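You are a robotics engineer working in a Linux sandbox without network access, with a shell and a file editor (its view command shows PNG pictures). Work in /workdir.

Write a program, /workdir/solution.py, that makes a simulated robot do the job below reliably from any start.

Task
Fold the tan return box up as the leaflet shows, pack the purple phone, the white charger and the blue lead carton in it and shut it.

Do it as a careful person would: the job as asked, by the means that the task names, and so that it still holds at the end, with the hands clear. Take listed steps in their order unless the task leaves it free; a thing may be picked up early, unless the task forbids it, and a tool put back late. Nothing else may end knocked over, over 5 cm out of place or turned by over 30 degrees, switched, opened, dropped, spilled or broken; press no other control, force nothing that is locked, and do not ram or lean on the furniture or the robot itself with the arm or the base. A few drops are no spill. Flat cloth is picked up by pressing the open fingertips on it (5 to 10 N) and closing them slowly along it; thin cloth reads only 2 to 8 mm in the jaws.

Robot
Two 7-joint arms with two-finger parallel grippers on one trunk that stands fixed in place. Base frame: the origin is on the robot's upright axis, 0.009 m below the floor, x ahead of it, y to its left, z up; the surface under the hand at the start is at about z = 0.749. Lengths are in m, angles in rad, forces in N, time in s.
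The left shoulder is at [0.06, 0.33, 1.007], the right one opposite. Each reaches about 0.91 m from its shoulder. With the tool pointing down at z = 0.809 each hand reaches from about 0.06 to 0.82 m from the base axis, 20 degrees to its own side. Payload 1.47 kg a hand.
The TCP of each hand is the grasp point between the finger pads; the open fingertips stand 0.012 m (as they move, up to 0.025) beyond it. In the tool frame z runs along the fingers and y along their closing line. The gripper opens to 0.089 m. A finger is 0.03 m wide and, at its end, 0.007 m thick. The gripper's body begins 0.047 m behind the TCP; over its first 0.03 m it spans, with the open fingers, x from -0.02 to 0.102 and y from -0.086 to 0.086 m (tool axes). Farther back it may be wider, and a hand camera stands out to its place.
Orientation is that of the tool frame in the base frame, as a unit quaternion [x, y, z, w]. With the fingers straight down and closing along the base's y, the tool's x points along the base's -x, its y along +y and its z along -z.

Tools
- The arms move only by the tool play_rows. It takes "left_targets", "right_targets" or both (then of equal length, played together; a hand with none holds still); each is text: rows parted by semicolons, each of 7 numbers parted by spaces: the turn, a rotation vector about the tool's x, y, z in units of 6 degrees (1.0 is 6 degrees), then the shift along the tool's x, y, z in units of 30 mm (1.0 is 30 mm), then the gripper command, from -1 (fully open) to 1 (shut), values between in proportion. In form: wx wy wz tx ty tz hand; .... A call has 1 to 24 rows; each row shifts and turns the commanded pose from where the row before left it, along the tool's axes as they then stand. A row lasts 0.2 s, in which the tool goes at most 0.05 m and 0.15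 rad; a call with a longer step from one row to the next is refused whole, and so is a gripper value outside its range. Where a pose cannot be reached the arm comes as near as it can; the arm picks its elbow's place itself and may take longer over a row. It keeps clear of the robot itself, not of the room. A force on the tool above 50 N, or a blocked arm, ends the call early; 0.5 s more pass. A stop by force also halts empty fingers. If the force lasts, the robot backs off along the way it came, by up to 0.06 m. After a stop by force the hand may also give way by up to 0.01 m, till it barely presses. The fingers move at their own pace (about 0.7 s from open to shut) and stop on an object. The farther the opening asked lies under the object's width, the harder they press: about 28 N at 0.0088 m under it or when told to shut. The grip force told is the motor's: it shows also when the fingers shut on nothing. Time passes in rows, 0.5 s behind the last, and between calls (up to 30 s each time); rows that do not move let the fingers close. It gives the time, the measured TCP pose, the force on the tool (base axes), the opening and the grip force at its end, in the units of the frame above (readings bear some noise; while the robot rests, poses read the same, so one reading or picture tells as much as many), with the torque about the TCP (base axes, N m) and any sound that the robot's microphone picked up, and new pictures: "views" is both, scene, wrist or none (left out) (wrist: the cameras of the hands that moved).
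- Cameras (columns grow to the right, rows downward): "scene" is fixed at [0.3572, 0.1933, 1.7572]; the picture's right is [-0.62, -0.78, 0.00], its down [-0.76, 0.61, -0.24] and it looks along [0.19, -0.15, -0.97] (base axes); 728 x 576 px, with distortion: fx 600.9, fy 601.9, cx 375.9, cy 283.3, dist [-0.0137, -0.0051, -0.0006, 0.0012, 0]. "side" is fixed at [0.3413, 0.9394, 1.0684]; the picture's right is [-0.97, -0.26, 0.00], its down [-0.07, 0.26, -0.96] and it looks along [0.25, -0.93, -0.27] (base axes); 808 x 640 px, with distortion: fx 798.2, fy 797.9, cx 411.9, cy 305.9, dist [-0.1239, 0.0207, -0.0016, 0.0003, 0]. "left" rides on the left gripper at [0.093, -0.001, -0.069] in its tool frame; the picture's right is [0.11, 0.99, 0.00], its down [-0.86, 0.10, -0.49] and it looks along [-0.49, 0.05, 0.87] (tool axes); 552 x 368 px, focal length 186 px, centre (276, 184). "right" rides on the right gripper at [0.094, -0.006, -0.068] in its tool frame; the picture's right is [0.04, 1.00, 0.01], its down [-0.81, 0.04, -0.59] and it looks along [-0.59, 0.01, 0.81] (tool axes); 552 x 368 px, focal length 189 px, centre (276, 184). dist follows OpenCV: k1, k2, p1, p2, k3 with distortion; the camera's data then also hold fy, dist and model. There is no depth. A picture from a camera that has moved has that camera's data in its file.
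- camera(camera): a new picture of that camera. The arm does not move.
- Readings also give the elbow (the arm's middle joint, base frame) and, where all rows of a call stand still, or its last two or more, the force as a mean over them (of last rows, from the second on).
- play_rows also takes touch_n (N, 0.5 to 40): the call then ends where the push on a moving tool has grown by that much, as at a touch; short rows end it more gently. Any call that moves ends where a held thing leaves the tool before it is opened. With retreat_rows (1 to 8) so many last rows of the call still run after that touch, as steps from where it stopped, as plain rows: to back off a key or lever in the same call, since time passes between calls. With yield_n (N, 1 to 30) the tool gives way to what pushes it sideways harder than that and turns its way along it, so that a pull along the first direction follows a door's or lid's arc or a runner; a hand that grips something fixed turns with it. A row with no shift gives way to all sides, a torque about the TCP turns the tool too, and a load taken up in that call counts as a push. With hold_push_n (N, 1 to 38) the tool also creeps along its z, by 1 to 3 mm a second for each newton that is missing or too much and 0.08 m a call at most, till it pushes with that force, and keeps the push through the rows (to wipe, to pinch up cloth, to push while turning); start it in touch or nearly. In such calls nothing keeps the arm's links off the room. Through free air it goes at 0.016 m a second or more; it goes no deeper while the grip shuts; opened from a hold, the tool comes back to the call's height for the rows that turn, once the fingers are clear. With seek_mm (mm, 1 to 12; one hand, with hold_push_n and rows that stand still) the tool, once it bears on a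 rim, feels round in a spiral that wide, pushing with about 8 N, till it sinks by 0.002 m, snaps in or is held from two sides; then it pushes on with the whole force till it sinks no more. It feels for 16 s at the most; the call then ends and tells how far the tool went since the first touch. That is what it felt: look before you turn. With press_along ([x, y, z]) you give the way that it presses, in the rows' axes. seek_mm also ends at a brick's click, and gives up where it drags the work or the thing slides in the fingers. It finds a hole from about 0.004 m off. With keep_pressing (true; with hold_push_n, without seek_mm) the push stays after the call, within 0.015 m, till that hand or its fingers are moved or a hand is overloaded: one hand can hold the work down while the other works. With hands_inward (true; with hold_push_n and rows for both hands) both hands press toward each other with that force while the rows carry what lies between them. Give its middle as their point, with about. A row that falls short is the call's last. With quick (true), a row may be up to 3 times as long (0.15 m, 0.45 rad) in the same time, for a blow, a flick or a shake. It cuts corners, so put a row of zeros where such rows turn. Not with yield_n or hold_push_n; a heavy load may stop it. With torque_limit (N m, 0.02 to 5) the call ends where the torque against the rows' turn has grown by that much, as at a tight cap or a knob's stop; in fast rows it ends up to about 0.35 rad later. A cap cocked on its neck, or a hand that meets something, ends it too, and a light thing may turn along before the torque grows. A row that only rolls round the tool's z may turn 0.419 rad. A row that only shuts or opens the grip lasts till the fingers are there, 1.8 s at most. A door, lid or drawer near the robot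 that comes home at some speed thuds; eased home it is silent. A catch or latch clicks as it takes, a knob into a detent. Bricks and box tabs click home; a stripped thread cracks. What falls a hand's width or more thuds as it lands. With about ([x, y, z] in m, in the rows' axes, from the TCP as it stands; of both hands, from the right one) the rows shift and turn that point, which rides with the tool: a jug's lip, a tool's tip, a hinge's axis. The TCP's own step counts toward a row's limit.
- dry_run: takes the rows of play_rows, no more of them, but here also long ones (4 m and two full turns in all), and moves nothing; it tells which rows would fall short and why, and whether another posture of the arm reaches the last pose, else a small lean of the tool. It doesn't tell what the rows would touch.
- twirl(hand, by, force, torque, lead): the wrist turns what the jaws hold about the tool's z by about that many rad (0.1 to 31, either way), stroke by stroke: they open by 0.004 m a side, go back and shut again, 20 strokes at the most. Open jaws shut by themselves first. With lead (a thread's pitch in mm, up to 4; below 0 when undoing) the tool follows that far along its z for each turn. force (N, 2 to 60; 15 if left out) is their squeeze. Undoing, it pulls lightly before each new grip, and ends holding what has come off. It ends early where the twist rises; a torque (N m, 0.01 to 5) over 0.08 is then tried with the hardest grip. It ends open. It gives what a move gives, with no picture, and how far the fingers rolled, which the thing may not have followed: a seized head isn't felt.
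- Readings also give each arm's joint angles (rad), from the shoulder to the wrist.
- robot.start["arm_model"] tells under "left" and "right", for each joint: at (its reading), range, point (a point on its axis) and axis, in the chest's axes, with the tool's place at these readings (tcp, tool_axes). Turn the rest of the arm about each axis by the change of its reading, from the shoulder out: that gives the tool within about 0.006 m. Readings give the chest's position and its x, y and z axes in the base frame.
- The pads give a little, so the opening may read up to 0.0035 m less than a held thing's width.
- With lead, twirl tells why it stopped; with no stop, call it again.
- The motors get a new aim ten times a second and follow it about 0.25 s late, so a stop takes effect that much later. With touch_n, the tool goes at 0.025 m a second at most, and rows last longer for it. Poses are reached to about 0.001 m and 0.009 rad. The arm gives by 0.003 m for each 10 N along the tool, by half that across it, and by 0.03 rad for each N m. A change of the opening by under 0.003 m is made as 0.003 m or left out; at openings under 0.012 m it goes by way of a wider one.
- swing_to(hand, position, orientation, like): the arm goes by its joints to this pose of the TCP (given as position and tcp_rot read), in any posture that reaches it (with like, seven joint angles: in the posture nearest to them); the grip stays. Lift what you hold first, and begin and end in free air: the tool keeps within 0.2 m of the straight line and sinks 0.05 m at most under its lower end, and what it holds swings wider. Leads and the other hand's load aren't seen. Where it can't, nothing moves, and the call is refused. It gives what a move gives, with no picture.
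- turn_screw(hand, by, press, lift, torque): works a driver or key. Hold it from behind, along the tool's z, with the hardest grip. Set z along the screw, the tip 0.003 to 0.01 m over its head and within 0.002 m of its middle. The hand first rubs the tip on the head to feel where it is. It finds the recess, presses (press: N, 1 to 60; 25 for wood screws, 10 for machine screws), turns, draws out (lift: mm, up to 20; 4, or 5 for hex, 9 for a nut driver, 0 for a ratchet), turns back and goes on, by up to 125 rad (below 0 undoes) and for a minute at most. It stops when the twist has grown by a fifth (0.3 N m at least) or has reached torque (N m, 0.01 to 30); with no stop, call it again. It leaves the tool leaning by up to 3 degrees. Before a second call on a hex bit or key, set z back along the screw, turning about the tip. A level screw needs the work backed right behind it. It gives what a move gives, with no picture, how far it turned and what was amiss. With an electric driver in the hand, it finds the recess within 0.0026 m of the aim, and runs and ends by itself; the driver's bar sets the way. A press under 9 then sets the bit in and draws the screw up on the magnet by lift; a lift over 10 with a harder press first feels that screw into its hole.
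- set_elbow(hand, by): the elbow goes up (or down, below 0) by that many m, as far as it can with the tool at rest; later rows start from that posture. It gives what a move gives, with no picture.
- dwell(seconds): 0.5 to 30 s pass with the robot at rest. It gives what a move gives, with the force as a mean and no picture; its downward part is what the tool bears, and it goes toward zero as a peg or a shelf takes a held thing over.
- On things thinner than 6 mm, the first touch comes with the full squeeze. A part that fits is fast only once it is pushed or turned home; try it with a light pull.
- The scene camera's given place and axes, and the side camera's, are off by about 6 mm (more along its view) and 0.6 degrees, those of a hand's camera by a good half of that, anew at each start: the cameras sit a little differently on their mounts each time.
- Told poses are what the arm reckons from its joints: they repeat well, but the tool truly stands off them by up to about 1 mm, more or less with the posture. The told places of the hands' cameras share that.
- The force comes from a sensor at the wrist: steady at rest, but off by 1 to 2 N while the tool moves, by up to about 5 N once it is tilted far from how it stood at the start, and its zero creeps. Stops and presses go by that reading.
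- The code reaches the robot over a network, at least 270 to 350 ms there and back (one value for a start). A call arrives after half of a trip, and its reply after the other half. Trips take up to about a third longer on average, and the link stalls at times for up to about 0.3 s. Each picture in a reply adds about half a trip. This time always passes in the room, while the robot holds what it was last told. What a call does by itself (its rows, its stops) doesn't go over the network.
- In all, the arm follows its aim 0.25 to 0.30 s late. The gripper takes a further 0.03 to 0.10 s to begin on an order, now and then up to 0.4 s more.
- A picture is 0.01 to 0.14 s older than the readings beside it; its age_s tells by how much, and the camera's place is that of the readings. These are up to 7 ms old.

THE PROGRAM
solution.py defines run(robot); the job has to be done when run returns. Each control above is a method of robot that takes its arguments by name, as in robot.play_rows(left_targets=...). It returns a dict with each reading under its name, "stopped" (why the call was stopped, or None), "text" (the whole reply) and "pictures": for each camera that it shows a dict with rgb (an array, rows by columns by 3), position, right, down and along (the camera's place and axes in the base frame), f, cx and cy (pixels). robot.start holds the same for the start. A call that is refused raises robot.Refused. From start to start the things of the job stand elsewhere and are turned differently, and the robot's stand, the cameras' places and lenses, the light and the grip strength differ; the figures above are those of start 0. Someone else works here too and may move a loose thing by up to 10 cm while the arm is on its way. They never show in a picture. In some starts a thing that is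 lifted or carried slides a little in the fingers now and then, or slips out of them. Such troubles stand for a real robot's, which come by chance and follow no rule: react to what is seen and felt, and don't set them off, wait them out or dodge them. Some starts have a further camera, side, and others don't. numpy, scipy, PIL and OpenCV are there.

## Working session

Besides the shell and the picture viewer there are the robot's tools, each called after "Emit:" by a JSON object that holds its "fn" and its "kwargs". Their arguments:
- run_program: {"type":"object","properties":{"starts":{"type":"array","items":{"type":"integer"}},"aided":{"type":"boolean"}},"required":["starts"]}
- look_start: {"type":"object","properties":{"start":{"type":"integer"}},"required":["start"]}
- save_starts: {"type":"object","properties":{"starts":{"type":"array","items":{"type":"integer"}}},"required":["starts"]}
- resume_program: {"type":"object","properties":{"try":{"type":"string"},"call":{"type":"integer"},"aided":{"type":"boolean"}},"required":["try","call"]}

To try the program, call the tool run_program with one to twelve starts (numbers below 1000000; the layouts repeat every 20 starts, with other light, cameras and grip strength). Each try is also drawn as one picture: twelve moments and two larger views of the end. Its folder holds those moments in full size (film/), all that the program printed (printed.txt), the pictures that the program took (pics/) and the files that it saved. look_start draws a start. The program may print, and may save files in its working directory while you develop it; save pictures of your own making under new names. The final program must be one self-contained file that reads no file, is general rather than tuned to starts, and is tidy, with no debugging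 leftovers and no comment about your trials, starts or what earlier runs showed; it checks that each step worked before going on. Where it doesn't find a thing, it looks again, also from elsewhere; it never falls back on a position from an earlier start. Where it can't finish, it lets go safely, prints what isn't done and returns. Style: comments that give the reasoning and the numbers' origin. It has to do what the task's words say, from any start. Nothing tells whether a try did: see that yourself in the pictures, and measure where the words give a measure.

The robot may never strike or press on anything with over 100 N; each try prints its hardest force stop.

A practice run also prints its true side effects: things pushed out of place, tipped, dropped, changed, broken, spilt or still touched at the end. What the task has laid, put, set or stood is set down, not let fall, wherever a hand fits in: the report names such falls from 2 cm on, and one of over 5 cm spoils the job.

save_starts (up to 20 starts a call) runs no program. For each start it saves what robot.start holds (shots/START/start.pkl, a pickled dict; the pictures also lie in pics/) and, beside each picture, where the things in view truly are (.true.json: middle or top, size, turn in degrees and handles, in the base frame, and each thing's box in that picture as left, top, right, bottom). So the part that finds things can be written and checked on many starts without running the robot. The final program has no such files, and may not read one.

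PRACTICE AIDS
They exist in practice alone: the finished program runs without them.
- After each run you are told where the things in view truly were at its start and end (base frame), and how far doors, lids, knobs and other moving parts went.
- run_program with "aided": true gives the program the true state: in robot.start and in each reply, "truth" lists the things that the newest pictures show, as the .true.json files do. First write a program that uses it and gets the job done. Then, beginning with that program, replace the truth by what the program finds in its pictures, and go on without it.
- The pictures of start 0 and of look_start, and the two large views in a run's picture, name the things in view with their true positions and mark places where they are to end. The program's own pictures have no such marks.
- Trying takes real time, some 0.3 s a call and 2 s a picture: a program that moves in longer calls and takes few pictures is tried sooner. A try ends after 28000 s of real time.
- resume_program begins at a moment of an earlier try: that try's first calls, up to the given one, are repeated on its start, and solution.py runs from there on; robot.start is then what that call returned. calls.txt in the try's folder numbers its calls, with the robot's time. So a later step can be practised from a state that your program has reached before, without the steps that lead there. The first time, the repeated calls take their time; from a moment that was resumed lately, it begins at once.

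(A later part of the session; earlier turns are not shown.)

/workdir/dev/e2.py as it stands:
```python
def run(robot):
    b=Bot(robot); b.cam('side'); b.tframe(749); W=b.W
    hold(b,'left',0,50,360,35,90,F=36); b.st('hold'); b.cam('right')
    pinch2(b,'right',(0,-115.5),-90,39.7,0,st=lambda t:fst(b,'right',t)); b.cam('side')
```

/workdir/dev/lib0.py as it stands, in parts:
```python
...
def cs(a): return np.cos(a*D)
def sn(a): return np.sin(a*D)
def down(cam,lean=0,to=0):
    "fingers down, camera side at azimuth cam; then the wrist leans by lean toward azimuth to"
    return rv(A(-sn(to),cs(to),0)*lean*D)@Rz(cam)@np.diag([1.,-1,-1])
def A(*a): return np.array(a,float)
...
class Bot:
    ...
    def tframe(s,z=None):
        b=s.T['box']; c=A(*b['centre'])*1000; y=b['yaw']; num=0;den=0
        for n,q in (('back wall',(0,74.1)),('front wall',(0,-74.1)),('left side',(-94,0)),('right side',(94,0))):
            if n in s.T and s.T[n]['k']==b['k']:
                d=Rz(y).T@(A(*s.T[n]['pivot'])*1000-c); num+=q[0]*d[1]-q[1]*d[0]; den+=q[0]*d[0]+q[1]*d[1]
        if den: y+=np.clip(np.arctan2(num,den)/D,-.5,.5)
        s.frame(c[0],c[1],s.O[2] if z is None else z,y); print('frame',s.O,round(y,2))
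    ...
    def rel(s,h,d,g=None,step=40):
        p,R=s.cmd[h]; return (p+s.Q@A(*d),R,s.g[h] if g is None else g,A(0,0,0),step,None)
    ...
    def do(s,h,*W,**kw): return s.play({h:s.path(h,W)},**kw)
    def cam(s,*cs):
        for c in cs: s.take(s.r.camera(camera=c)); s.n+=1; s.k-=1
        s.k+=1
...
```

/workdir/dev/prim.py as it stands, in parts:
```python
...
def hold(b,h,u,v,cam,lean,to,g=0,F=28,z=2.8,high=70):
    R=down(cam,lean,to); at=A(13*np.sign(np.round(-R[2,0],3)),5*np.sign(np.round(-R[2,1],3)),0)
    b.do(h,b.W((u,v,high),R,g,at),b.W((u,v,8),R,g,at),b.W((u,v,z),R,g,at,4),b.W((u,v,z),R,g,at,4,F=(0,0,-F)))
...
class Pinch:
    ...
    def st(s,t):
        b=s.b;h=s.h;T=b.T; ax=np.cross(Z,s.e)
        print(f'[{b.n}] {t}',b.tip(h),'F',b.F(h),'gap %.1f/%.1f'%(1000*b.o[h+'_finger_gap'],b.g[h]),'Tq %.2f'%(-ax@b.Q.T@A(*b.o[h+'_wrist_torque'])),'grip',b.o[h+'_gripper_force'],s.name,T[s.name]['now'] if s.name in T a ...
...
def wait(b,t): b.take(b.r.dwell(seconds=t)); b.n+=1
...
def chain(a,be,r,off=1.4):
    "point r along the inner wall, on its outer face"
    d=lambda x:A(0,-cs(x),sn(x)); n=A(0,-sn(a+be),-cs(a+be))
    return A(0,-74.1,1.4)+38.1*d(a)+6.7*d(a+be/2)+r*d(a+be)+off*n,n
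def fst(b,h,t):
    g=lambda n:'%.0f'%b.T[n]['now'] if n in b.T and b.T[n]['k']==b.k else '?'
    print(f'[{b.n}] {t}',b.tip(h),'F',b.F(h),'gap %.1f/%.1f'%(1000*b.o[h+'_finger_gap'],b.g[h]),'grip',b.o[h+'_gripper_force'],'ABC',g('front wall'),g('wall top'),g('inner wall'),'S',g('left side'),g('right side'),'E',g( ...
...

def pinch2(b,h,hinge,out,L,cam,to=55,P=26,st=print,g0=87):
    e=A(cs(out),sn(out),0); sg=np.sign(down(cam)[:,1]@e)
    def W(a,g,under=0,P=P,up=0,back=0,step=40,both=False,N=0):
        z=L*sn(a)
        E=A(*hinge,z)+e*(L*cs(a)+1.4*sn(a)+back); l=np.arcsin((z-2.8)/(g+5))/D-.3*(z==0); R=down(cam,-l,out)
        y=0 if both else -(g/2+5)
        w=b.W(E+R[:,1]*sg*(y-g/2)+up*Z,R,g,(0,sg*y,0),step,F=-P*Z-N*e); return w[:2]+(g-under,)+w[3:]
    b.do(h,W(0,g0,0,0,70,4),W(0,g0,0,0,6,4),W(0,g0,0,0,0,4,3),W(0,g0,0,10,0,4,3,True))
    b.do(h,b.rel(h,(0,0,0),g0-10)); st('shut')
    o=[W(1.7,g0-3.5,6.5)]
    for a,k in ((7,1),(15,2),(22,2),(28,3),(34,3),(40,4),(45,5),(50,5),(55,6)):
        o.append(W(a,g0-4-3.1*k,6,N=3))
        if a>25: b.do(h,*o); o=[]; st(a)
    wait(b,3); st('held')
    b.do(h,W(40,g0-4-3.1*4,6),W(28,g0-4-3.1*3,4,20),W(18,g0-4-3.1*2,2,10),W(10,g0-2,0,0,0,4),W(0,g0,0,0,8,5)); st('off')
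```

```bash
cd /workdir && python3 - <<'EOF'
s=open('dev/prim.py').read()
s=s[:s.index('def pinch2')]
s+='''def pinch2(b,h,hinge,out,L,cam,to=56,P=24,st=print,g0=87,side=5,show=25):
    e=A(cs(out),sn(out),0); sg=np.sign(down(cam)[:,1]@e); E0=A(*hinge,0)+e*L
    def land(g,up=0,P=0,step=40,back=4):
        R=down(cam,np.arcsin(2.8/(g+5))/D+.3,out)
        return b.W(E0+e*back-R[:,1]*sg*g/2+up*Z,R,g,step=step,F=-P*Z)
    b.do(h,land(g0,70),land(g0,6),land(g0,0,0,3),land(g0,0,10,3))
    b.do(h,b.rel(h,(0,0,0),g0-10)); st('shut')
    d=1000*b.o[h+'_finger_gap']+1.5-L+5; C=A(*hinge,2.8)-e*d
    def W(a,cmd,P=P,side=side):
        X=A(d+L*cs(a)+1.4*sn(a),L*sn(a)-2.8); g=np.hypot(*X)-5; l=np.arctan2(X[1],X[0])/D
        w=b.W(C,down(cam,-l,out),g,(0,-sg*(g/2+5),0),F=-P*Z+side*e*min(1,a/20)); return w[:2]+(cmd,)+w[3:]
    cmd=lambda a:g0-10-3.1*np.searchsorted([5,30,45,60],a)
    o=[W(1.7,g0-10)]
    for a in [a for a in (7,15,22,28,34,40,45,50,55) if a<to]:
        o.append(W(a,cmd(a)))
        if a>show: b.do(h,*o); o=[]; st(a)
    wait(b,3); st('held')
    b.do(h,W(a*.7,cmd(a*.7)+3.1,16,3),W(a*.45,g0-4,6,0),land(g0,12,back=2)); st('off')
'''
open('dev/prim.py','w').write(s)
EOF
cat dev/lib0.py dev/prim.py dev/e2.py > solution.py
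```

```text
(no output)
```

Emit:
{"fn": "resume_program", "kwargs": {"try": "017_start0", "call": 57, "aided": true}}

```text
start 0: the program ran to its end; ended at 174 s after 14 calls; force stops 0; side effects: return box is still touched; picture: runs/024_start0/film.png
truly, at the start (base frame, m): tan return box middle [0.558, 0.165, 0.751], turned 2.0 degrees; purple phone middle [0.631, -0.121, 0.784], turned 4.0 degrees; tan return box inside top [0.558, 0.166, 0.752], turned 2.0 degrees; white charger middle [0.559, -0.155, 0.766], turned 148.0 degrees; blue lead carton middle [0.484, -0.155, 0.765], turned 112.0 degrees; tan return box back wall middle [0.555, 0.258, 0.751], turned to -0.0 degrees (shut 90.0, open 0.0); tan return box right back ear middle [0.668, 0.26, 0.751], turned to 0.0 degrees (shut 90.0, open 0.0); tan return box lid middle [0.553, 0.346, 0.751], turned to 0.0 degrees (shut 90.0, open 0.0); tan return box right lid wing middle [0.656, 0.351, 0.751], turned to 0.0 degrees (shut 90.0, open 0.0); tan return box right side middle [0.671, 0.168, 0.751], turned to 0.0 degrees (shut 90.0, open 0.0); tan return box left back ear middle [0.443, 0.254, 0.751], turned to 0.0 degrees (shut 90.0, open 0.0); red job board middle [0.564, -0.139, 0.762], turned -74.0 degrees; tan return box left lid wing middle [0.449, 0.345, 0.751], turned to 0.0 degrees (shut 90.0, open 0.0); tan return box lid flap middle [0.55, 0.429, 0.751], turned to 0.0 degrees (shut 90.0, open 0.0); tan return box left side middle [0.445, 0.161, 0.751], turned to 0.0 degrees (shut 90.0, open 0.0); tan return box front wall middle [0.561, 0.071, 0.751], turned to -0.0 degrees (shut 90.0, open 0.0)
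truly, at the end (base frame, m): tan return box middle [0.557, 0.165, 0.751], turned 1.0 degrees; purple phone middle [0.631, -0.121, 0.784], turned 4.0 degrees; tan return box inside top [0.557, 0.167, 0.752], turned 1.0 degrees; white charger middle [0.559, -0.155, 0.766], turned 148.0 degrees; blue lead carton middle [0.484, -0.155, 0.765], turned 112.0 degrees; tan return box wall top middle [0.559, 0.05, 0.751], turned to 10.2 degrees (shut 90.0, open 0.0); tan return box inner wall middle [0.56, 0.028, 0.756], turned to 2.2 degrees (shut 90.0, open 0.0); tan return box front wall middle [0.559, 0.072, 0.751], turned to -0.0 degrees (shut 90.0, open 0.0); tan return box back wall middle [0.554, 0.259, 0.751], turned to 0.0 degrees (shut 90.0, open 0.0); tan return box left back ear middle [0.476, 0.236, 0.775], turned to 86.1 degrees (shut 90.0, open 0.0); tan return box right back ear middle [0.634, 0.239, 0.776], turned to 87.9 degrees (shut 90.0, open 0.0); tan return box left front ear middle [0.481, 0.091, 0.776], turned to 86.5 degrees (shut 90.0, open 0.0); tan return box right front ear middle [0.636, 0.096, 0.776], turned to 89.5 degrees (shut 90.0, open 0.0); tan return box left side middle [0.457, 0.163, 0.769], turned to 73.3 degrees (shut 90.0, open 0.0); tan return box right side middle [0.657, 0.168, 0.769], turned to 71.0 degrees (shut 90.0, open 0.0); tan return box lid middle [0.553, 0.347, 0.751], turned to 0.0 degrees (shut 90.0, open 0.0)
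truly, parts that move: tan return box back wall turns from 90 (shut) to 0 (open) degrees: -0 at the start, -0 to -0 on the way, 0 at the end; tan return box right back ear turns from 90 (shut) to 0 (open) degrees: 0 at the start, 0 to 87.9 on the way, 87.9 at the end; tan return box lid turns from 90 (shut) to 0 (open) degrees: 0 at the start, 0 to 0 on the way, 0 at the end; tan return box right lid wing turns from 90 (shut) to 0 (open) degrees: 0 at the start, 0 to 0 on the way, 0 at the end; tan return box right side turns from 90 (shut) to 0 (open) degrees: 0 at the start, 0 to 71 on the way, 71 at the end; tan return box left back ear turns from 90 (shut) to 0 (open) degrees: 0 at the start, 0 to 86.1 on the way, 86.1 at the end; tan return box left lid wing turns from 90 (shut) to 0 (open) degrees: 0 at the start, 0 to 0 on the way, 0 at the end; tan return box lid flap turns from 90 (shut) to 0 (open) degrees: 0 at the start, 0 to 0 on the way, 0 at the end
frame [557. 165. 749.] 1.19
[2] hold t=154.6 l:[-0.7 45.8  3.5] F[-1.2  0.3 31.5] g0.0 r:[ -38.9 -141.2   73.6] F[-0.3  0.7  0.6] g0.0 LBE=86 LFE=86 LS=73 RBE=88 RFE=90 RS=71 | box [0. 0. 2.] 1.0 0 
[5] shut [   0.4 -114.9    1.4] F [-0.8 -0.7 12.7] gap 79.2/77.0 grip 6.4 ABC 0 -0 0 S 73 71 E 86 90 [0. 0.] 1.0
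[6] 28 [   0.3 -113.5   10.2] F [ 1.7  4.2 23. ] gap 78.9/73.9 grip 15.7 ABC 7 6 5 S 73 71 E 86 90 [0. 0.] 1.0
[7] 34 [   0.1 -113.8   11.6] F [ 2.   3.8 21.7] gap 76.6/70.8 grip 16.6 ABC 5 10 9 S 73 71 E 86 90 [0. 0.] 1.0
[8] 40 [   0.2 -112.8   12.8] F [ 0.9  2.7 21.2] gap 76.9/70.8 grip 17.4 ABC 6 12 11 S 73 71 E 86 90 [0. 0.] 1.0
[9] 45 [   0.4 -112.2   14.1] F [ 0.1  2.3 20.2] gap 76.9/70.8 grip 17.2 ABC 6 14 13 S 73 71 E 86 90 [0. 0.] 1.0
[10] 50 [   0.2 -110.9   14.7] F [ 0.5  2.1 20.8] gap 73.3/67.7 grip 15.8 ABC -0 27 15 S 73 71 E 86 90 [0. 0.] 1.0
[11] 55 [  -0.  -121.     4.9] F [ 2.8 -5.7  8. ] gap 71.3/67.7 grip 6.7 ABC -0 17 8 S 73 71 E 86 90 [0. 0.] 1.0
[12] held [  -3.  -117.6    1.4] F [ 1.7 -0.2  3. ] gap 69.3/67.7 grip 0.1 ABC -0 10 2 S 73 71 E 86 90 [0. 0.] 1.0
[13] off [  -0.  -113.2   13.9] F [-0.3 -0.3  0.2] gap 86.8/87.0 grip 0.2 ABC -0 10 2 S 73 71 E 86 90 [0. 0.] 1.0
```

```bash
cd /workdir && cat >> dev/prim.py <<'EOF'
def front0(b,h,cam):
    st=lambda t:fst(b,h,t); sg=np.sign(-down(cam)[1,1]); e=A(0,-1,0); g=44
    def W(p,lean,step=10,F=None): return b.W(p,down(cam,lean,-90),g,(0,sg*g/2,0),step,F)
    b.do(h,W((0,-161,70),2,40),W((0,-161,6),2,40),W((0,-161,0),2,3,-2*Z),W((0,-155.2,0),2,3,-2*Z),W((0,-155.2,0),2,3,-2*Z-10*e)); st('hook')
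    o=[]
    for a,be,lean,N in ((1,1,2,9),(3,6,3,9),(4,14,5,9),(5,24,7,9),(6,34,8,8),(10,42,8,7),(18,45,8,6),(28,45,8,6),(42,45,8,6)):
        p,n=chain(a,be,36.3); o.append(W(p,lean,F=N*A(0,cs(a),-sn(a))))
        if a in(3,5,10,42): b.do(h,*o); o=[]; st(a)
    b.cam('right'); wait(b,2); st('held')
    b.do(h,W(chain(30,30,36.3,3)[0],8),W((0,-160,30),8)); st('free')
EOF
cat > dev/e2.py <<'EOF'
def run(robot):
    b=Bot(robot); b.cam('side'); b.tframe(749); W=b.W
    hold(b,'left',0,50,360,35,90,F=36); b.st('hold'); b.cam('right')
    front0(b,'right',0); b.cam('side')
EOF
cat dev/lib0.py dev/prim.py dev/e2.py > solution.py
```

```text
(no output)
```

Emit:
{"fn": "resume_program", "kwargs": {"try": "017_start0", "call": 57, "aided": true}}

```text
start 0: the program ran to its end; ended at 171 s after 12 calls; force stops 0; side effects: return box is still touched; picture: runs/025_start0/film.png
truly, at the start (base frame, m): tan return box middle [0.558, 0.165, 0.751], turned 2.0 degrees; purple phone middle [0.631, -0.121, 0.784], turned 4.0 degrees; tan return box inside top [0.558, 0.166, 0.752], turned 2.0 degrees; white charger middle [0.559, -0.155, 0.766], turned 148.0 degrees; blue lead carton middle [0.484, -0.155, 0.765], turned 112.0 degrees; tan return box back wall middle [0.555, 0.258, 0.751], turned to -0.0 degrees (shut 90.0, open 0.0); tan return box right back ear middle [0.668, 0.26, 0.751], turned to 0.0 degrees (shut 90.0, open 0.0); tan return box lid middle [0.553, 0.346, 0.751], turned to 0.0 degrees (shut 90.0, open 0.0); tan return box right lid wing middle [0.656, 0.351, 0.751], turned to 0.0 degrees (shut 90.0, open 0.0); tan return box right side middle [0.671, 0.168, 0.751], turned to 0.0 degrees (shut 90.0, open 0.0); tan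 return box left back ear middle [0.443, 0.254, 0.751], turned to 0.0 degrees (shut 90.0, open 0.0); red job board middle [0.564, -0.139, 0.762], turned -74.0 degrees; tan return box left lid wing middle [0.449, 0.345, 0.751], turned to 0.0 degrees (shut 90.0, open 0.0); tan return box lid flap middle [0.55, 0.429, 0.751], turned to 0.0 degrees (shut 90.0, open 0.0); tan return box left side middle [0.445, 0.161, 0.751], turned to 0.0 degrees (shut 90.0, open 0.0); tan return box front wall middle [0.561, 0.071, 0.751], turned to -0.0 degrees (shut 90.0, open 0.0)
truly, at the end (base frame, m): tan return box middle [0.557, 0.166, 0.751], turned 1.0 degrees; purple phone middle [0.631, -0.121, 0.784], turned 4.0 degrees; tan return box inside top [0.557, 0.168, 0.752], turned 1.0 degrees; white charger middle [0.559, -0.155, 0.766], turned 148.0 degrees; blue lead carton middle [0.484, -0.155, 0.765], turned 112.0 degrees; tan return box inner wall middle [0.56, 0.035, 0.778], turned to 1.0 degrees (shut 90.0, open 0.0); tan return box back wall middle [0.555, 0.259, 0.751], turned to 0.0 degrees (shut 90.0, open 0.0); tan return box wall top middle [0.559, 0.054, 0.769], turned to 0.9 degrees (shut 90.0, open 0.0); tan return box front wall middle [0.559, 0.074, 0.759], turned to 25.3 degrees (shut 90.0, open 0.0); tan return box left back ear middle [0.476, 0.236, 0.775], turned to 86.1 degrees (shut 90.0, open 0.0); tan return box right back ear middle [0.635, 0.239, 0.776], turned to 87.9 degrees (shut 90.0, open 0.0); tan return box left front ear middle [0.481, 0.092, 0.776], turned to 86.5 degrees (shut 90.0, open 0.0); tan return box right front ear middle [0.636, 0.097, 0.776], turned to 89.5 degrees (shut 90.0, open 0.0); tan return box left side middle [0.457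, 0.164, 0.769], turned to 73.3 degrees (shut 90.0, open 0.0); tan return box right side middle [0.657, 0.168, 0.769], turned to 71.0 degrees (shut 90.0, open 0.0); tan return box lid middle [0.553, 0.347, 0.751], turned to 0.0 degrees (shut 90.0, open 0.0)
truly, parts that move: tan return box back wall turns from 90 (shut) to 0 (open) degrees: -0 at the start, -0 to -0 on the way, 0 at the end; tan return box right back ear turns from 90 (shut) to 0 (open) degrees: 0 at the start, 0 to 87.9 on the way, 87.9 at the end; tan return box lid turns from 90 (shut) to 0 (open) degrees: 0 at the start, 0 to 0 on the way, 0 at the end; tan return box right lid wing turns from 90 (shut) to 0 (open) degrees: 0 at the start, 0 to 0 on the way, 0 at the end; tan return box right side turns from 90 (shut) to 0 (open) degrees: 0 at the start, 0 to 71 on the way, 71 at the end; tan return box left back ear turns from 90 (shut) to 0 (open) degrees: 0 at the start, 0 to 86.1 on the way, 86.1 at the end; tan return box left lid wing turns from 90 (shut) to 0 (open) degrees: 0 at the start, 0 to 0 on the way, 0 at the end; tan return box lid flap turns from 90 (shut) to 0 (open) degrees: 0 at the start, 0 to 0 on the way, 0 at the end
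frame [557. 165. 749.] 1.19
[2] hold t=154.6 l:[-0.7 45.8  3.5] F[-1.2  0.3 31.5] g0.0 r:[ -38.9 -141.2   73.6] F[-0.3  0.7  0.6] g0.0 LBE=86 LFE=86 LS=73 RBE=88 RFE=90 RS=71 | box [0. 0. 2.] 1.0 0 
[4] hook [  -0.5 -132.1    1.2] F [-0.3 -7.8  2.8] gap 44.9/44.0 grip 3.3 ABC -0 0 0 S 73 71 E 86 90 [0. 0.] 1.0
[5] 3 [  -0.5 -131.1    9.4] F [ 0.1 -6.2  0.2] gap 44.9/44.0 grip 3.2 ABC 3 3 2 S 73 71 E 86 90 [0. 0.] 1.0
[6] 5 [  -0.3 -127.5   26.1] F [ 0.4 -6.3  0.2] gap 44.9/44.0 grip 3.0 ABC 10 7 6 S 73 71 E 86 90 [0. 1.] 1.0
[7] 10 [  -0.5 -119.8   41.7] F [-0.1 -6.9  0.9] gap 44.9/44.0 grip 3.6 ABC 18 12 10 S 73 71 E 86 90 [0. 1.] 1.0
[8] 42 [ -0.4 -87.7  72.6] F [-1.1 -5.1  4.9] gap 44.6/44.0 grip 2.8 ABC 51 13 12 S 73 71 E 86 90 [0. 1.] 1.0
[10] held [ -0.4 -87.5  72.8] F [-1.  -4.9  5. ] gap 44.6/44.0 grip 2.8 ABC 51 13 11 S 73 71 E 86 90 [0. 1.] 1.0
[11] free [   0.1 -138.3   33.9] F [-0.3 -0.1  0.3] gap 43.6/44.0 grip 0.1 ABC 25 1 1 S 73 71 E 86 90 [0. 1.] 1.0
```

```bash
cd /workdir && python3 - <<'EOF'
s=open('dev/prim.py').read()
s=s[:s.index('def front0')]
s+='''def front0(b,h,cam):
    st=lambda t:fst(b,h,t); sg=np.sign(-down(cam)[1,1]); e=A(0,-1,0); g=44
    def W(p,lean,step=10,F=None): return b.W(p,down(cam,lean,-90),g,(0,sg*g/2,0),step,F)
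    b.do(h,W((0,-161,70),2,40),W((0,-161,6),2,40),W((0,-161,0),2,3,-2*Z),W((0,-155.2,0),2,3,-2*Z),W((0,-155.2,0),2,3,-2*Z-10*e)); st('hook')
    o=[]
    for a,be,lean,N in ((1,1,2,9),(3,6,3,9),(4,14,5,9),(5,24,7,9),(6,34,8,8),(10,42,8,7),(18,45,8,6),(28,45,8,6),(42,45,8,5)):
        p,n=chain(a,be,36.3); o.append(W(p,lean,F=N*A(0,cs(a),-sn(a))))
    for a,be,r in ((58,24,33),(68,24,30),(78,24,28),(90,24,27),(90,45,27),(90,65,27),(90,85,27),(90,100,27),(90,115,27),(90,128,27),(90,140,27)):
        p,n=chain(a,be,r-6*(be>90)); o.append(W(p+A(0,6,0)*(be>90),5,F=-n*(2.5 if be<40 else 6) if be<100 else -8*Z))
        if a==90 and be in(24,65,100,140): b.do(h,*o); o=[]; st(be); b.cam('right')
    wait(b,3); st('held')
    b.do(h,*[W(chain(a,be,27,3)[0],5) for a,be in ((90,110),(85,90),(70,75),(50,70),(42,60))]); st('free')
'''
open('dev/prim.py','w').write(s)
EOF
cat dev/lib0.py dev/prim.py dev/e2.py > solution.py
```

```text
(no output)
```

Emit:
{"fn": "resume_program", "kwargs": {"try": "017_start0", "call": 57, "aided": true}}

```text
start 0: the program ran to its end; ended at 179 s after 15 calls; force stops 0; side effects: return box is still touched; picture: runs/026_start0/film.png
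truly, at the start (base frame, m): tan return box middle [0.558, 0.165, 0.751], turned 2.0 degrees; purple phone middle [0.631, -0.121, 0.784], turned 4.0 degrees; tan return box inside top [0.558, 0.166, 0.752], turned 2.0 degrees; white charger middle [0.559, -0.155, 0.766], turned 148.0 degrees; blue lead carton middle [0.484, -0.155, 0.765], turned 112.0 degrees; tan return box back wall middle [0.555, 0.258, 0.751], turned to -0.0 degrees (shut 90.0, open 0.0); tan return box right back ear middle [0.668, 0.26, 0.751], turned to 0.0 degrees (shut 90.0, open 0.0); tan return box lid middle [0.553, 0.346, 0.751], turned to 0.0 degrees (shut 90.0, open 0.0); tan return box right lid wing middle [0.656, 0.351, 0.751], turned to 0.0 degrees (shut 90.0, open 0.0); tan return box right side middle [0.671, 0.168, 0.751], turned to 0.0 degrees (shut 90.0, open 0.0); tan return box left back ear middle [0.443, 0.254, 0.751], turned to 0.0 degrees (shut 90.0, open 0.0); red job board middle [0.564, -0.139, 0.762], turned -74.0 degrees; tan return box left lid wing middle [0.449, 0.345, 0.751], turned to 0.0 degrees (shut 90.0, open 0.0); tan return box lid flap middle [0.55, 0.429, 0.751], turned to 0.0 degrees (shut 90.0, open 0.0); tan return box left side middle [0.445, 0.161, 0.751], turned to 0.0 degrees (shut 90.0, open 0.0); tan return box front wall middle [0.561, 0.071, 0.751], turned to -0.0 degrees (shut 90.0, open 0.0)
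truly, at the end (base frame, m): tan return box middle [0.557, 0.166, 0.751], turned 1.0 degrees; purple phone middle [0.631, -0.121, 0.784], turned 4.0 degrees; tan return box inside top [0.557, 0.167, 0.752], turned 1.0 degrees; white charger middle [0.559, -0.155, 0.766], turned 148.0 degrees; blue lead carton middle [0.484, -0.155, 0.765], turned 112.0 degrees; tan return box inner wall middle [0.559, 0.077, 0.81], turned to 1.5 degrees (shut 90.0, open 0.0); tan return box back wall middle [0.555, 0.259, 0.751], turned to 0.0 degrees (shut 90.0, open 0.0); tan return box wall top middle [0.559, 0.075, 0.788], turned to 30.9 degrees (shut 90.0, open 0.0); tan return box front wall middle [0.559, 0.083, 0.768], turned to 63.6 degrees (shut 90.0, open 0.0); tan return box left back ear middle [0.472, 0.236, 0.777], turned to 86.1 degrees (shut 90.0, open 0.0); tan return box right back ear middle [0.639, 0.239, 0.778], turned to 87.9 degrees (shut 90.0, open 0.0); tan return box right front ear middle [0.64, 0.097, 0.778], turned to 89.7 degrees (shut 90.0, open 0.0); tan return box left front ear middle [0.477, 0.092, 0.778], turned to 88.2 degrees (shut 90.0, open 0.0); tan return box left side middle [0.454, 0.163, 0.768], turned to 62.7 degrees (shut 90.0, open 0.0); tan return box right side middle [0.66, 0.168, 0.768], turned to 62.0 degrees (shut 90.0, open 0.0); tan return box lid middle [0.553, 0.347, 0.751], turned to 0.0 degrees (shut 90.0, open 0.0)
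truly, parts that move: tan return box back wall turns from 90 (shut) to 0 (open) degrees: -0 at the start, -0 to -0 on the way, 0 at the end; tan return box right back ear turns from 90 (shut) to 0 (open) degrees: 0 at the start, 0 to 87.9 on the way, 87.9 at the end; tan return box lid turns from 90 (shut) to 0 (open) degrees: 0 at the start, 0 to 0 on the way, 0 at the end; tan return box right lid wing turns from 90 (shut) to 0 (open) degrees: 0 at the start, 0 to 0 on the way, 0 at the end; tan return box right side turns from 90 (shut) to 0 (open) degrees: 0 at the start, 0 to 71 on the way, 62 at the end; tan return box left back ear turns from 90 (shut) to 0 (open) degrees: 0 at the start, 0 to 86.1 on the way, 86.1 at the end; tan return box left lid wing turns from 90 (shut) to 0 (open) degrees: 0 at the start, 0 to 0 on the way, 0 at the end; tan return box lid flap turns from 90 (shut) to 0 (open) degrees: 0 at the start, 0 to 0 on the way, 0 at the end
frame [557. 165. 749.] 1.19
[2] hold t=154.6 l:[-0.9 45.9  3.5] F[-1.6  0.1 31.5] g0.0 r:[ -38.9 -141.2   73.6] F[-0.4  0.7  0.6] g0.0 LBE=86 LFE=86 LS=73 RBE=88 RFE=90 RS=71 | box [0. 0. 2.] 1.0 0 
[4] hook [  -0.4 -132.1    1.6] F [ 1.1 -7.   2.1] gap 44.6/44.0 grip 2.6 ABC -0 0 0 S 73 71 E 86 90 [0. 0.] 1.0
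[5] 24 [ -0.4 -39.8  74. ] F [ 0.5 -2.4  1.8] gap 43.9/44.0 grip 1.1 ABC 94 8 6 S 73 71 E 102 100 [0. 1.] 1.0
[7] 65 [ -0.1 -24.5  61.8] F [-1.3 -2.4  7.3] gap 44.6/44.0 grip 1.4 ABC 104 19 12 S 70 70 E 146 145 [0. 1.] 1.0
[9] 100 [ -0.2 -22.3  41.6] F [ 0.6 -2.5  5.9] gap 45.2/44.0 grip 2.1 ABC 106 52 12 S 67 67 E 148 147 [0. 1.] 1.0
[11] 140 [ -0.3 -29.   25.7] F [ 0.1 -3.2  5.3] gap 46.5/44.0 grip 1.9 ABC 109 60 8 S 63 63 E 150 150 [0. 1.] 1.0
[13] held [ -0.3 -28.6  25.3] F [ 0.8 -2.3  4.5] gap 46.5/44.0 grip 1.9 ABC 110 58 8 S 61 61 E 149 149 [0. 1.] 1.0
[14] free [  0.2 -79.9  63.2] F [-0.4 -0.2  0.2] gap 44.6/44.0 grip 0.1 ABC 64 31 2 S 63 62 E 88 90 [0. 1.] 1.0
```

```bash
cd /workdir && ./v - 'pics.*right' 3 2 130 130 430 340
```

```text
5 (840, 1800, 3)
```

View /workdir/dev/a.png

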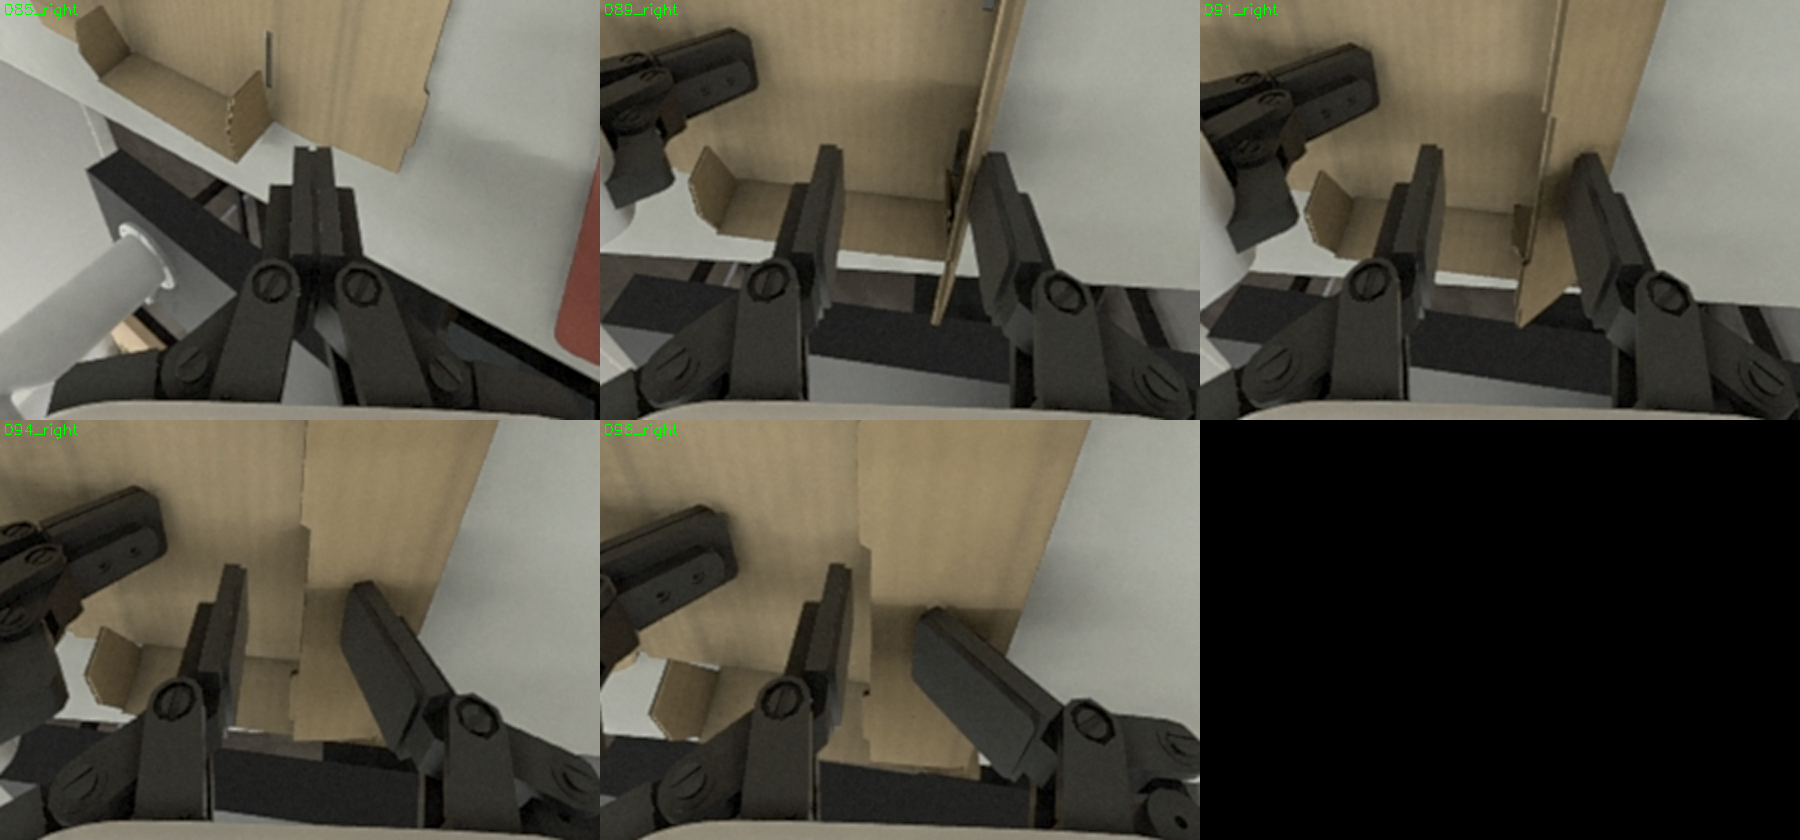

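```bash
cd /workdir && python3 - <<'EOF'
s=open('dev/prim.py').read()
s=s[:s.index('def front0')]
s+='''def ch(a,B,C,r,off=1.4):
    d=lambda x:A(0,-cs(x),sn(x)); n=A(0,-sn(a+B+C),-cs(a+B+C))
    return A(0,-74.1,1.4)+38.1*d(a)+6.7*d(a+B)+r*d(a+B+C)+off*n,n
def front0(b,h,cam):
    st=lambda t:fst(b,h,t); sg=np.sign(-down(cam)[1,1]); e=A(0,-1,0)
    def W(p,lean,step=10,F=None,g=44): return b.W(p,down(cam,lean,-90),g,(0,sg*g/2,0),step,F)
    b.do(h,W((0,-161,70),2,40),W((0,-161,6),2,40),W((0,-161,0),2,3,-2*Z),W((0,-155.2,0),2,3,-2*Z),W((0,-155.2,0),2,3,-2*Z-10*e)); st('hook')
    o=[]
    for a,be,lean,N in ((1,1,2,9),(3,6,3,9),(4,14,5,9),(5,24,7,9),(6,34,8,8),(10,42,8,7),(18,45,8,6),(28,45,8,6),(42,45,8,5)):
        p,n=chain(a,be,36.3); o.append(W(p,lean,F=N*A(0,cs(a),-sn(a))))
    for a,be,r,lean,g in ((58,24,33,6,44),(66,22,28,3,44),(74,18,23,0,36),(76,16,20,0,27),(76,16,20,0,18),(76,14,20,0,12)):
        p,n=chain(a,be,r); o.append(W(p,lean,F=-n*2.5,g=g))
    G=lambda a,B,C,g=0,step=10:b.W(ch(a,B,C,0,0)[0],down(cam,a+B+C-90,90),g,(0,0,20),step)
    b.do(h,*o,G(76,7,7,12)); st('up'); b.do(h,b.rel(h,(0,0,0),0)); st('grip'); b.cam('right')
    b.do(h,*[G(a,12,C) for a,C in ((65,20),(52,38),(39,56),(26,75))]); st('half')
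    b.do(h,*[G(a,12,C) for a,C in ((13,94),(1,112))]); st('down'); b.cam('right','side'); wait(b,2); st('held')
    b.do(h,G(15,8,85),G(30,3,72)); st('back')
    b.do(h,b.rel(h,(0,0,0),24)); st('open'); b.do(h,b.rel(h,(0,8,28))); st('free'); b.cam('right')
'''
open('dev/prim.py','w').write(s)
EOF
cat dev/lib0.py dev/prim.py dev/e2.py > solution.py
```

```text
(no output)
```

Emit:
{"fn": "resume_program", "kwargs": {"try": "017_start0", "call": 57, "aided": true}}

```text
start 0: the program ran to its end; ended at 179 s after 17 calls; force stops 0; side effects: return box is still touched; picture: runs/027_start0/film.png
truly, at the start (base frame, m): tan return box middle [0.558, 0.165, 0.751], turned 2.0 degrees; purple phone middle [0.631, -0.121, 0.784], turned 4.0 degrees; tan return box inside top [0.558, 0.166, 0.752], turned 2.0 degrees; white charger middle [0.559, -0.155, 0.766], turned 148.0 degrees; blue lead carton middle [0.484, -0.155, 0.765], turned 112.0 degrees; tan return box back wall middle [0.555, 0.258, 0.751], turned to -0.0 degrees (shut 90.0, open 0.0); tan return box right back ear middle [0.668, 0.26, 0.751], turned to 0.0 degrees (shut 90.0, open 0.0); tan return box lid middle [0.553, 0.346, 0.751], turned to 0.0 degrees (shut 90.0, open 0.0); tan return box right lid wing middle [0.656, 0.351, 0.751], turned to 0.0 degrees (shut 90.0, open 0.0); tan return box right side middle [0.671, 0.168, 0.751], turned to 0.0 degrees (shut 90.0, open 0.0); tan return box left back ear middle [0.443, 0.254, 0.751], turned to 0.0 degrees (shut 90.0, open 0.0); red job board middle [0.564, -0.139, 0.762], turned -74.0 degrees; tan return box left lid wing middle [0.449, 0.345, 0.751], turned to 0.0 degrees (shut 90.0, open 0.0); tan return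 box lid flap middle [0.55, 0.429, 0.751], turned to 0.0 degrees (shut 90.0, open 0.0); tan return box left side middle [0.445, 0.161, 0.751], turned to 0.0 degrees (shut 90.0, open 0.0); tan return box front wall middle [0.561, 0.071, 0.751], turned to -0.0 degrees (shut 90.0, open 0.0)
truly, at the end (base frame, m): tan return box middle [0.557, 0.166, 0.751], turned 1.0 degrees; purple phone middle [0.631, -0.121, 0.784], turned 4.0 degrees; tan return box inside top [0.557, 0.167, 0.752], turned 1.0 degrees; white charger middle [0.559, -0.155, 0.766], turned 148.0 degrees; blue lead carton middle [0.484, -0.155, 0.765], turned 112.0 degrees; tan return box back wall middle [0.555, 0.259, 0.751], turned to 0.0 degrees (shut 90.0, open 0.0); tan return box left back ear middle [0.476, 0.236, 0.775], turned to 86.1 degrees (shut 90.0, open 0.0); tan return box right back ear middle [0.635, 0.239, 0.776], turned to 87.9 degrees (shut 90.0, open 0.0); tan return box inner wall middle [0.56, 0.031, 0.771], turned to -0.8 degrees (shut 90.0, open 0.0); tan return box wall top middle [0.559, 0.052, 0.764], turned to -1.1 degrees (shut 90.0, open 0.0); tan return box front wall middle [0.559, 0.073, 0.757], turned to 19.3 degrees (shut 90.0, open 0.0); tan return box left front ear middle [0.481, 0.092, 0.776], turned to 86.5 degrees (shut 90.0, open 0.0); tan return box right front ear middle [0.636, 0.097, 0.776], turned to 89.5 degrees (shut 90.0, open 0.0); tan return box left side middle [0.457, 0.163, 0.769], turned to 73.3 degrees (shut 90.0, open 0.0); tan return box right side middle [0.657, 0.168, 0.769], turned to 71.0 degrees (shut 90.0, open 0.0); tan return box lid middle [0.552, 0.347, 0.751], turned to 0.0 degrees (shut 90.0, open 0.0)
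truly, parts that move: tan return box back wall turns from 90 (shut) to 0 (open) degrees: -0 at the start, -0 to -0 on the way, 0 at the end; tan return box right back ear turns from 90 (shut) to 0 (open) degrees: 0 at the start, 0 to 87.9 on the way, 87.9 at the end; tan return box lid turns from 90 (shut) to 0 (open) degrees: 0 at the start, 0 to 0 on the way, 0 at the end; tan return box right lid wing turns from 90 (shut) to 0 (open) degrees: 0 at the start, 0 to 0 on the way, 0 at the end; tan return box right side turns from 90 (shut) to 0 (open) degrees: 0 at the start, 0 to 71 on the way, 71 at the end; tan return box left back ear turns from 90 (shut) to 0 (open) degrees: 0 at the start, 0 to 86.1 on the way, 86.1 at the end; tan return box left lid wing turns from 90 (shut) to 0 (open) degrees: 0 at the start, 0 to 0 on the way, 0 at the end; tan return box lid flap turns from 90 (shut) to 0 (open) degrees: 0 at the start, 0 to 0 on the way, 0 at the end
frame [557. 165. 749.] 1.19
[2] hold t=154.6 l:[-0.7 45.8  3.5] F[-1.2  0.3 31.5] g0.0 r:[ -38.9 -141.2   73.6] F[-0.3  0.7  0.6] g0.0 LBE=86 LFE=86 LS=73 RBE=88 RFE=90 RS=71 | box [0. 0. 2.] 1.0 0 
[4] hook [  -0.5 -132.1    1.2] F [-0.3 -7.8  2.8] gap 44.9/44.0 grip 3.3 ABC -0 0 0 S 73 71 E 86 90 [0. 0.] 1.0
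[5] up [  1.1 -84.3  65.3] F [-0.2 -0.4  0.2] gap 11.9/12.0 grip 0.0 ABC 19 -1 -1 S 73 71 E 86 90 [0. 1.] 1.0
[6] grip [  0.5 -84.4  65.3] F [-0.4 -0.2  0.1] gap 0.0/0.0 grip 21.6 ABC 19 -1 -1 S 73 71 E 86 90 [0. 1.] 1.0
[8] half [   0.9 -105.7   41.2] F [ 0.1 -0.7 -0.3] gap 0.0/0.0 grip 21.9 ABC 19 -1 -1 S 73 71 E 86 90 [0. 1.] 1.0
   note: ['right hand out of reach, approached as far as the arm can: row 3 (row 3: the arm is stretched; short by 0.011 m and 0.105 rad)']
   off right [ 0.1 -2.8 11.1]
[9] down [  -0.  -107.8   29.7] F [-0.5 -0.4 -1. ] gap 0.0/0.0 grip 21.4 ABC 19 -1 -1 S 73 71 E 86 90 [0. 1.] 1.0
[12] held [  -0.3 -108.1   29.6] F [-0.1 -0.3 -0.6] gap 0.0/0.0 grip 22.0 ABC 19 -1 -1 S 73 71 E 86 90 [0. 1.] 1.0
   off right [-0.7 -5.4  9.7]
[13] back [  -0.8 -110.5   52.6] F [-0.3 -0.3  0. ] gap 0.0/0.0 grip 21.9 ABC 19 -1 -1 S 73 71 E 86 90 [0. 1.] 1.0
   off right [-0.2 -5.5  9.4]
[14] open [  -0.3 -110.7   51.6] F [-0.2 -0.3  0. ] gap 24.1/24.0 grip 0.0 ABC 19 -1 -1 S 73 71 E 86 90 [0. 1.] 1.0
   off right [ 0.5 -8.5 10.7]
[15] free [   0.3 -105.7   80.9] F [-0.6 -0.4  0. ] gap 24.1/24.0 grip 0.0 ABC 19 -1 -1 S 73 71 E 86 90 [0. 1.] 1.0
```

```bash
cd /workdir && ./v - 'pics.*(right|side)' 4 .8
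```

```text
7 (1024, 2584, 3)
```

View /workdir/dev/a.png

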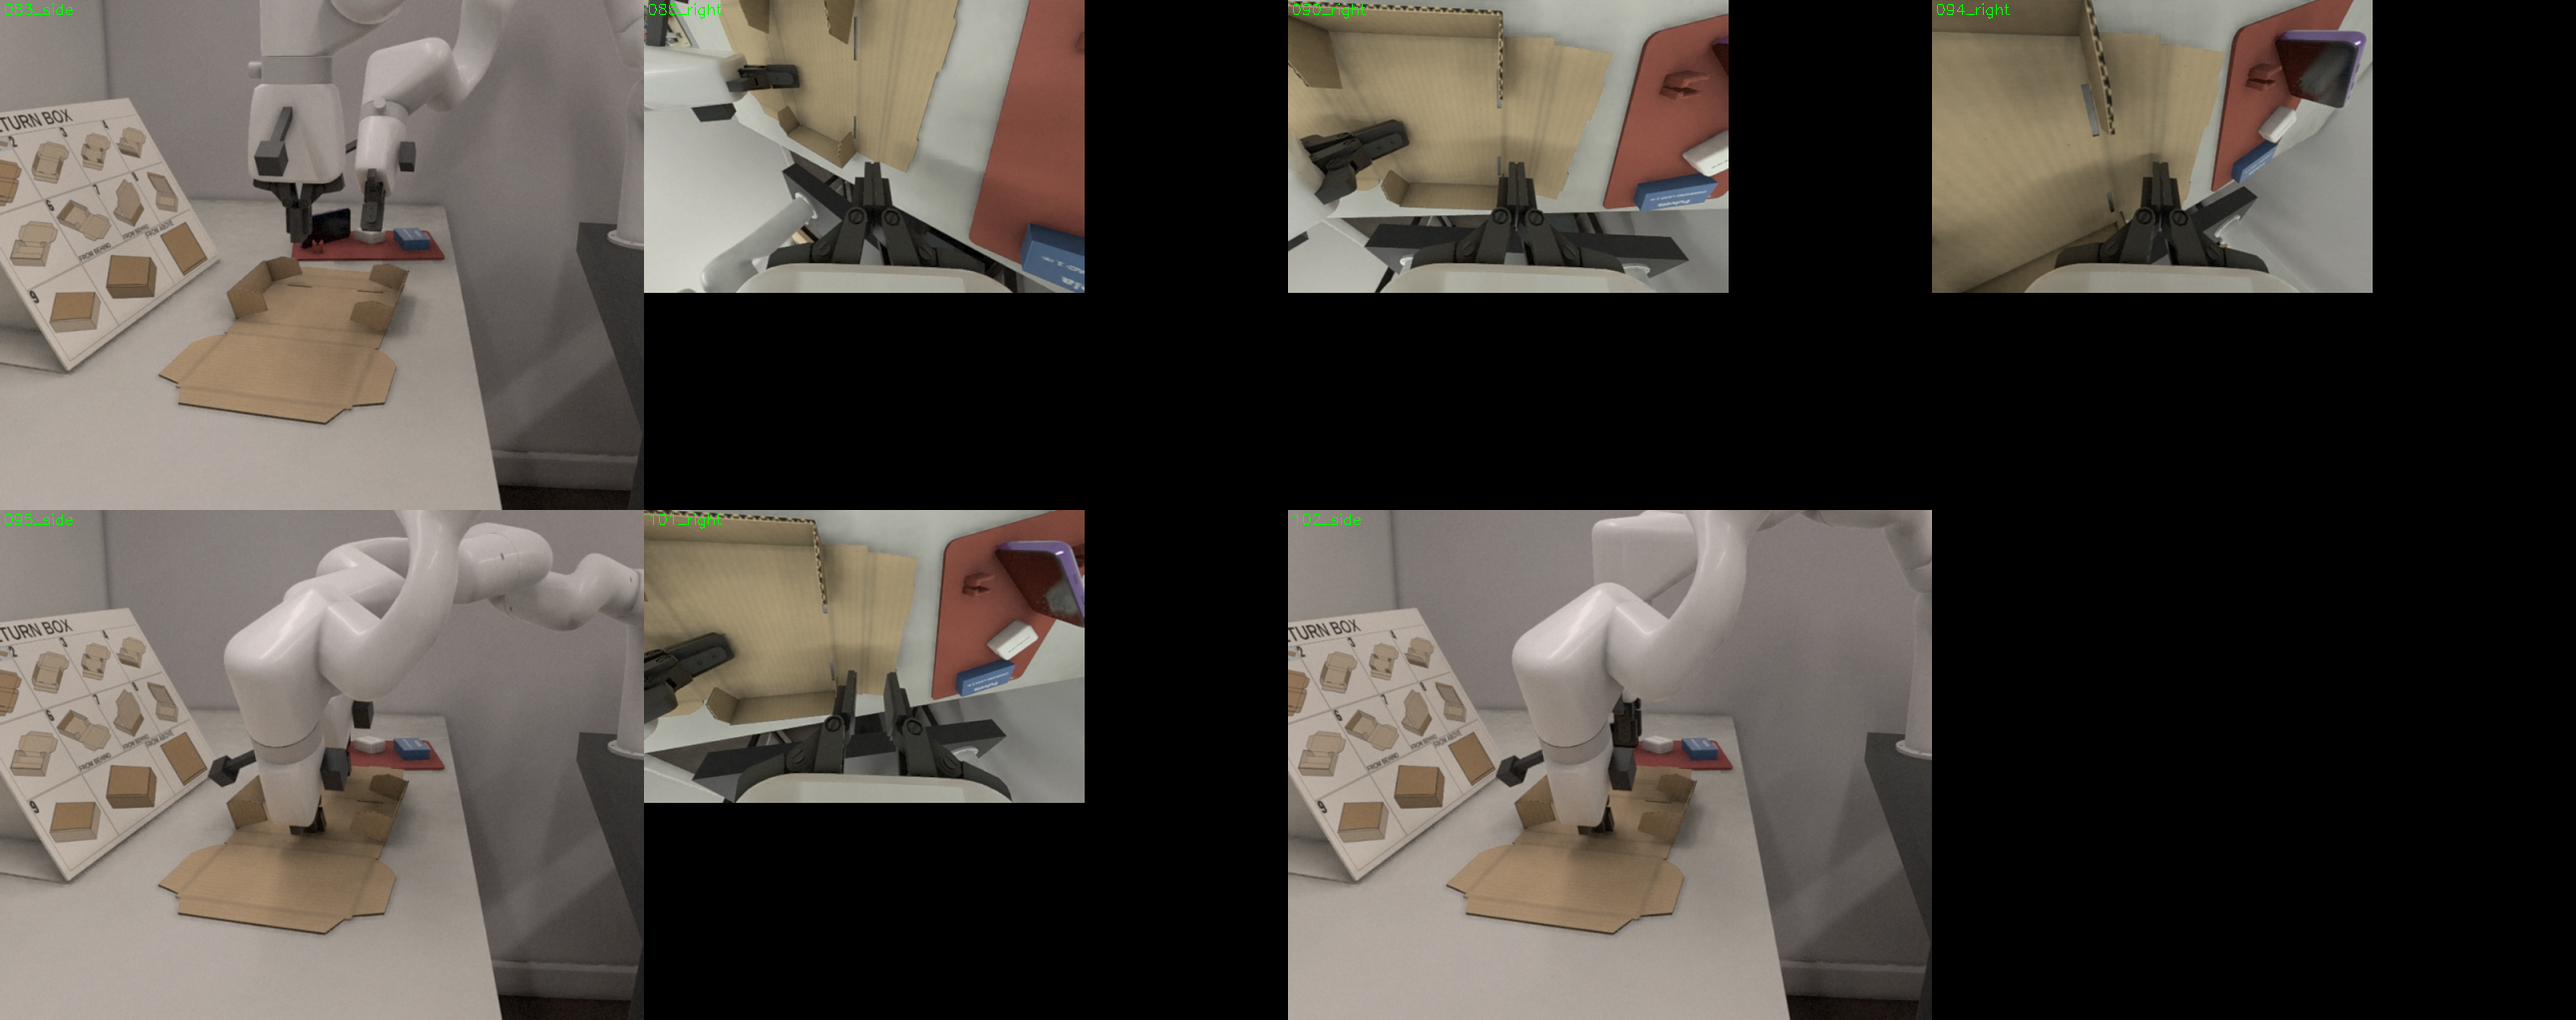

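```bash
cd /workdir && python3 - <<'EOF'
s=open('dev/prim.py').read()
s=s[:s.index('def front0')]
s+='''def front0(b,h,cam):
    st=lambda t:fst(b,h,t); sg=np.sign(-down(cam)[1,1]); e=A(0,-1,0)
    def W(p,lean,step=10,F=None,g=44): return b.W(p,down(cam,lean,-90),g,(0,sg*g/2,0),step,F)
    b.do(h,W((0,-161,70),2,40),W((0,-161,6),2,40),W((0,-161,0),2,3,-2*Z),W((0,-155.2,0),2,3,-2*Z),W((0,-155.2,0),2,3,-2*Z-11*e)); st('hook')
    o=[]
    for a,be,lean,N in ((1,1,2,10),(3,6,3,10),(4,14,5,10),(5,24,7,9),(6,34,8,8),(10,42,8,7),(18,45,8,6),(28,45,8,6)):
        p,n=chain(a,be,36.3); o.append(W(p,lean,F=N*A(0,cs(a),-sn(a))))
    b.do(h,*o); wait(b,2); st('first')
    o=[W(chain(25,10,36.3)[0],8),W(chain(14,0,40)[0],8),W((0,-158,8),8)]
    for a,be,k,lean,N in ((16,10,12,10,3),(28,16,12,12,3),(42,16,12,10,2),(56,16,13,6,0)):
        p,n=chain(a,be,36.3); o.append(W(p+k*down(cam,lean,-90)[:,2],lean,F=-n*2.5-N*e))
    for a,be,r,lean,g in ((70,16,22,3,44),(76,16,20,0,36),(76,16,20,0,27),(76,16,20,0,18),(76,14,20,0,12)):
        p,n=chain(a,be,r); o.append(W(p,lean,F=-n*2.5,g=g))
    G=lambda a,B,C,g=0,step=10:b.W(ch(a,B,C,0,0)[0],down(cam,a+B+C-90,90),g,(0,0,20),step)
    b.do(h,*o,G(76,7,7,12)); st('up'); b.do(h,b.rel(h,(0,0,0),0)); st('grip'); b.cam('right')
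    b.do(h,*[G(a,12,C) for a,C in ((65,18),(52,34),(39,50),(26,66))]); st('half')
    b.do(h,*[G(a,12,C) for a,C in ((13,83),(1,99))]); st('down'); b.cam('right'); wait(b,2); st('held')
    b.do(h,G(15,8,75),G(30,3,62)); st('back')
    b.do(h,b.rel(h,(0,0,0),24)); st('open'); b.do(h,b.rel(h,(0,3,28))); st('free'); b.cam('right')
'''
open('dev/prim.py','w').write(s)
EOF
sed -i "s/front0(b,'right',0); b.cam('side')/front0(b,'right',0)/" dev/e2.py
cat dev/lib0.py dev/prim.py dev/e2.py > solution.py
```

```text
(no output)
```

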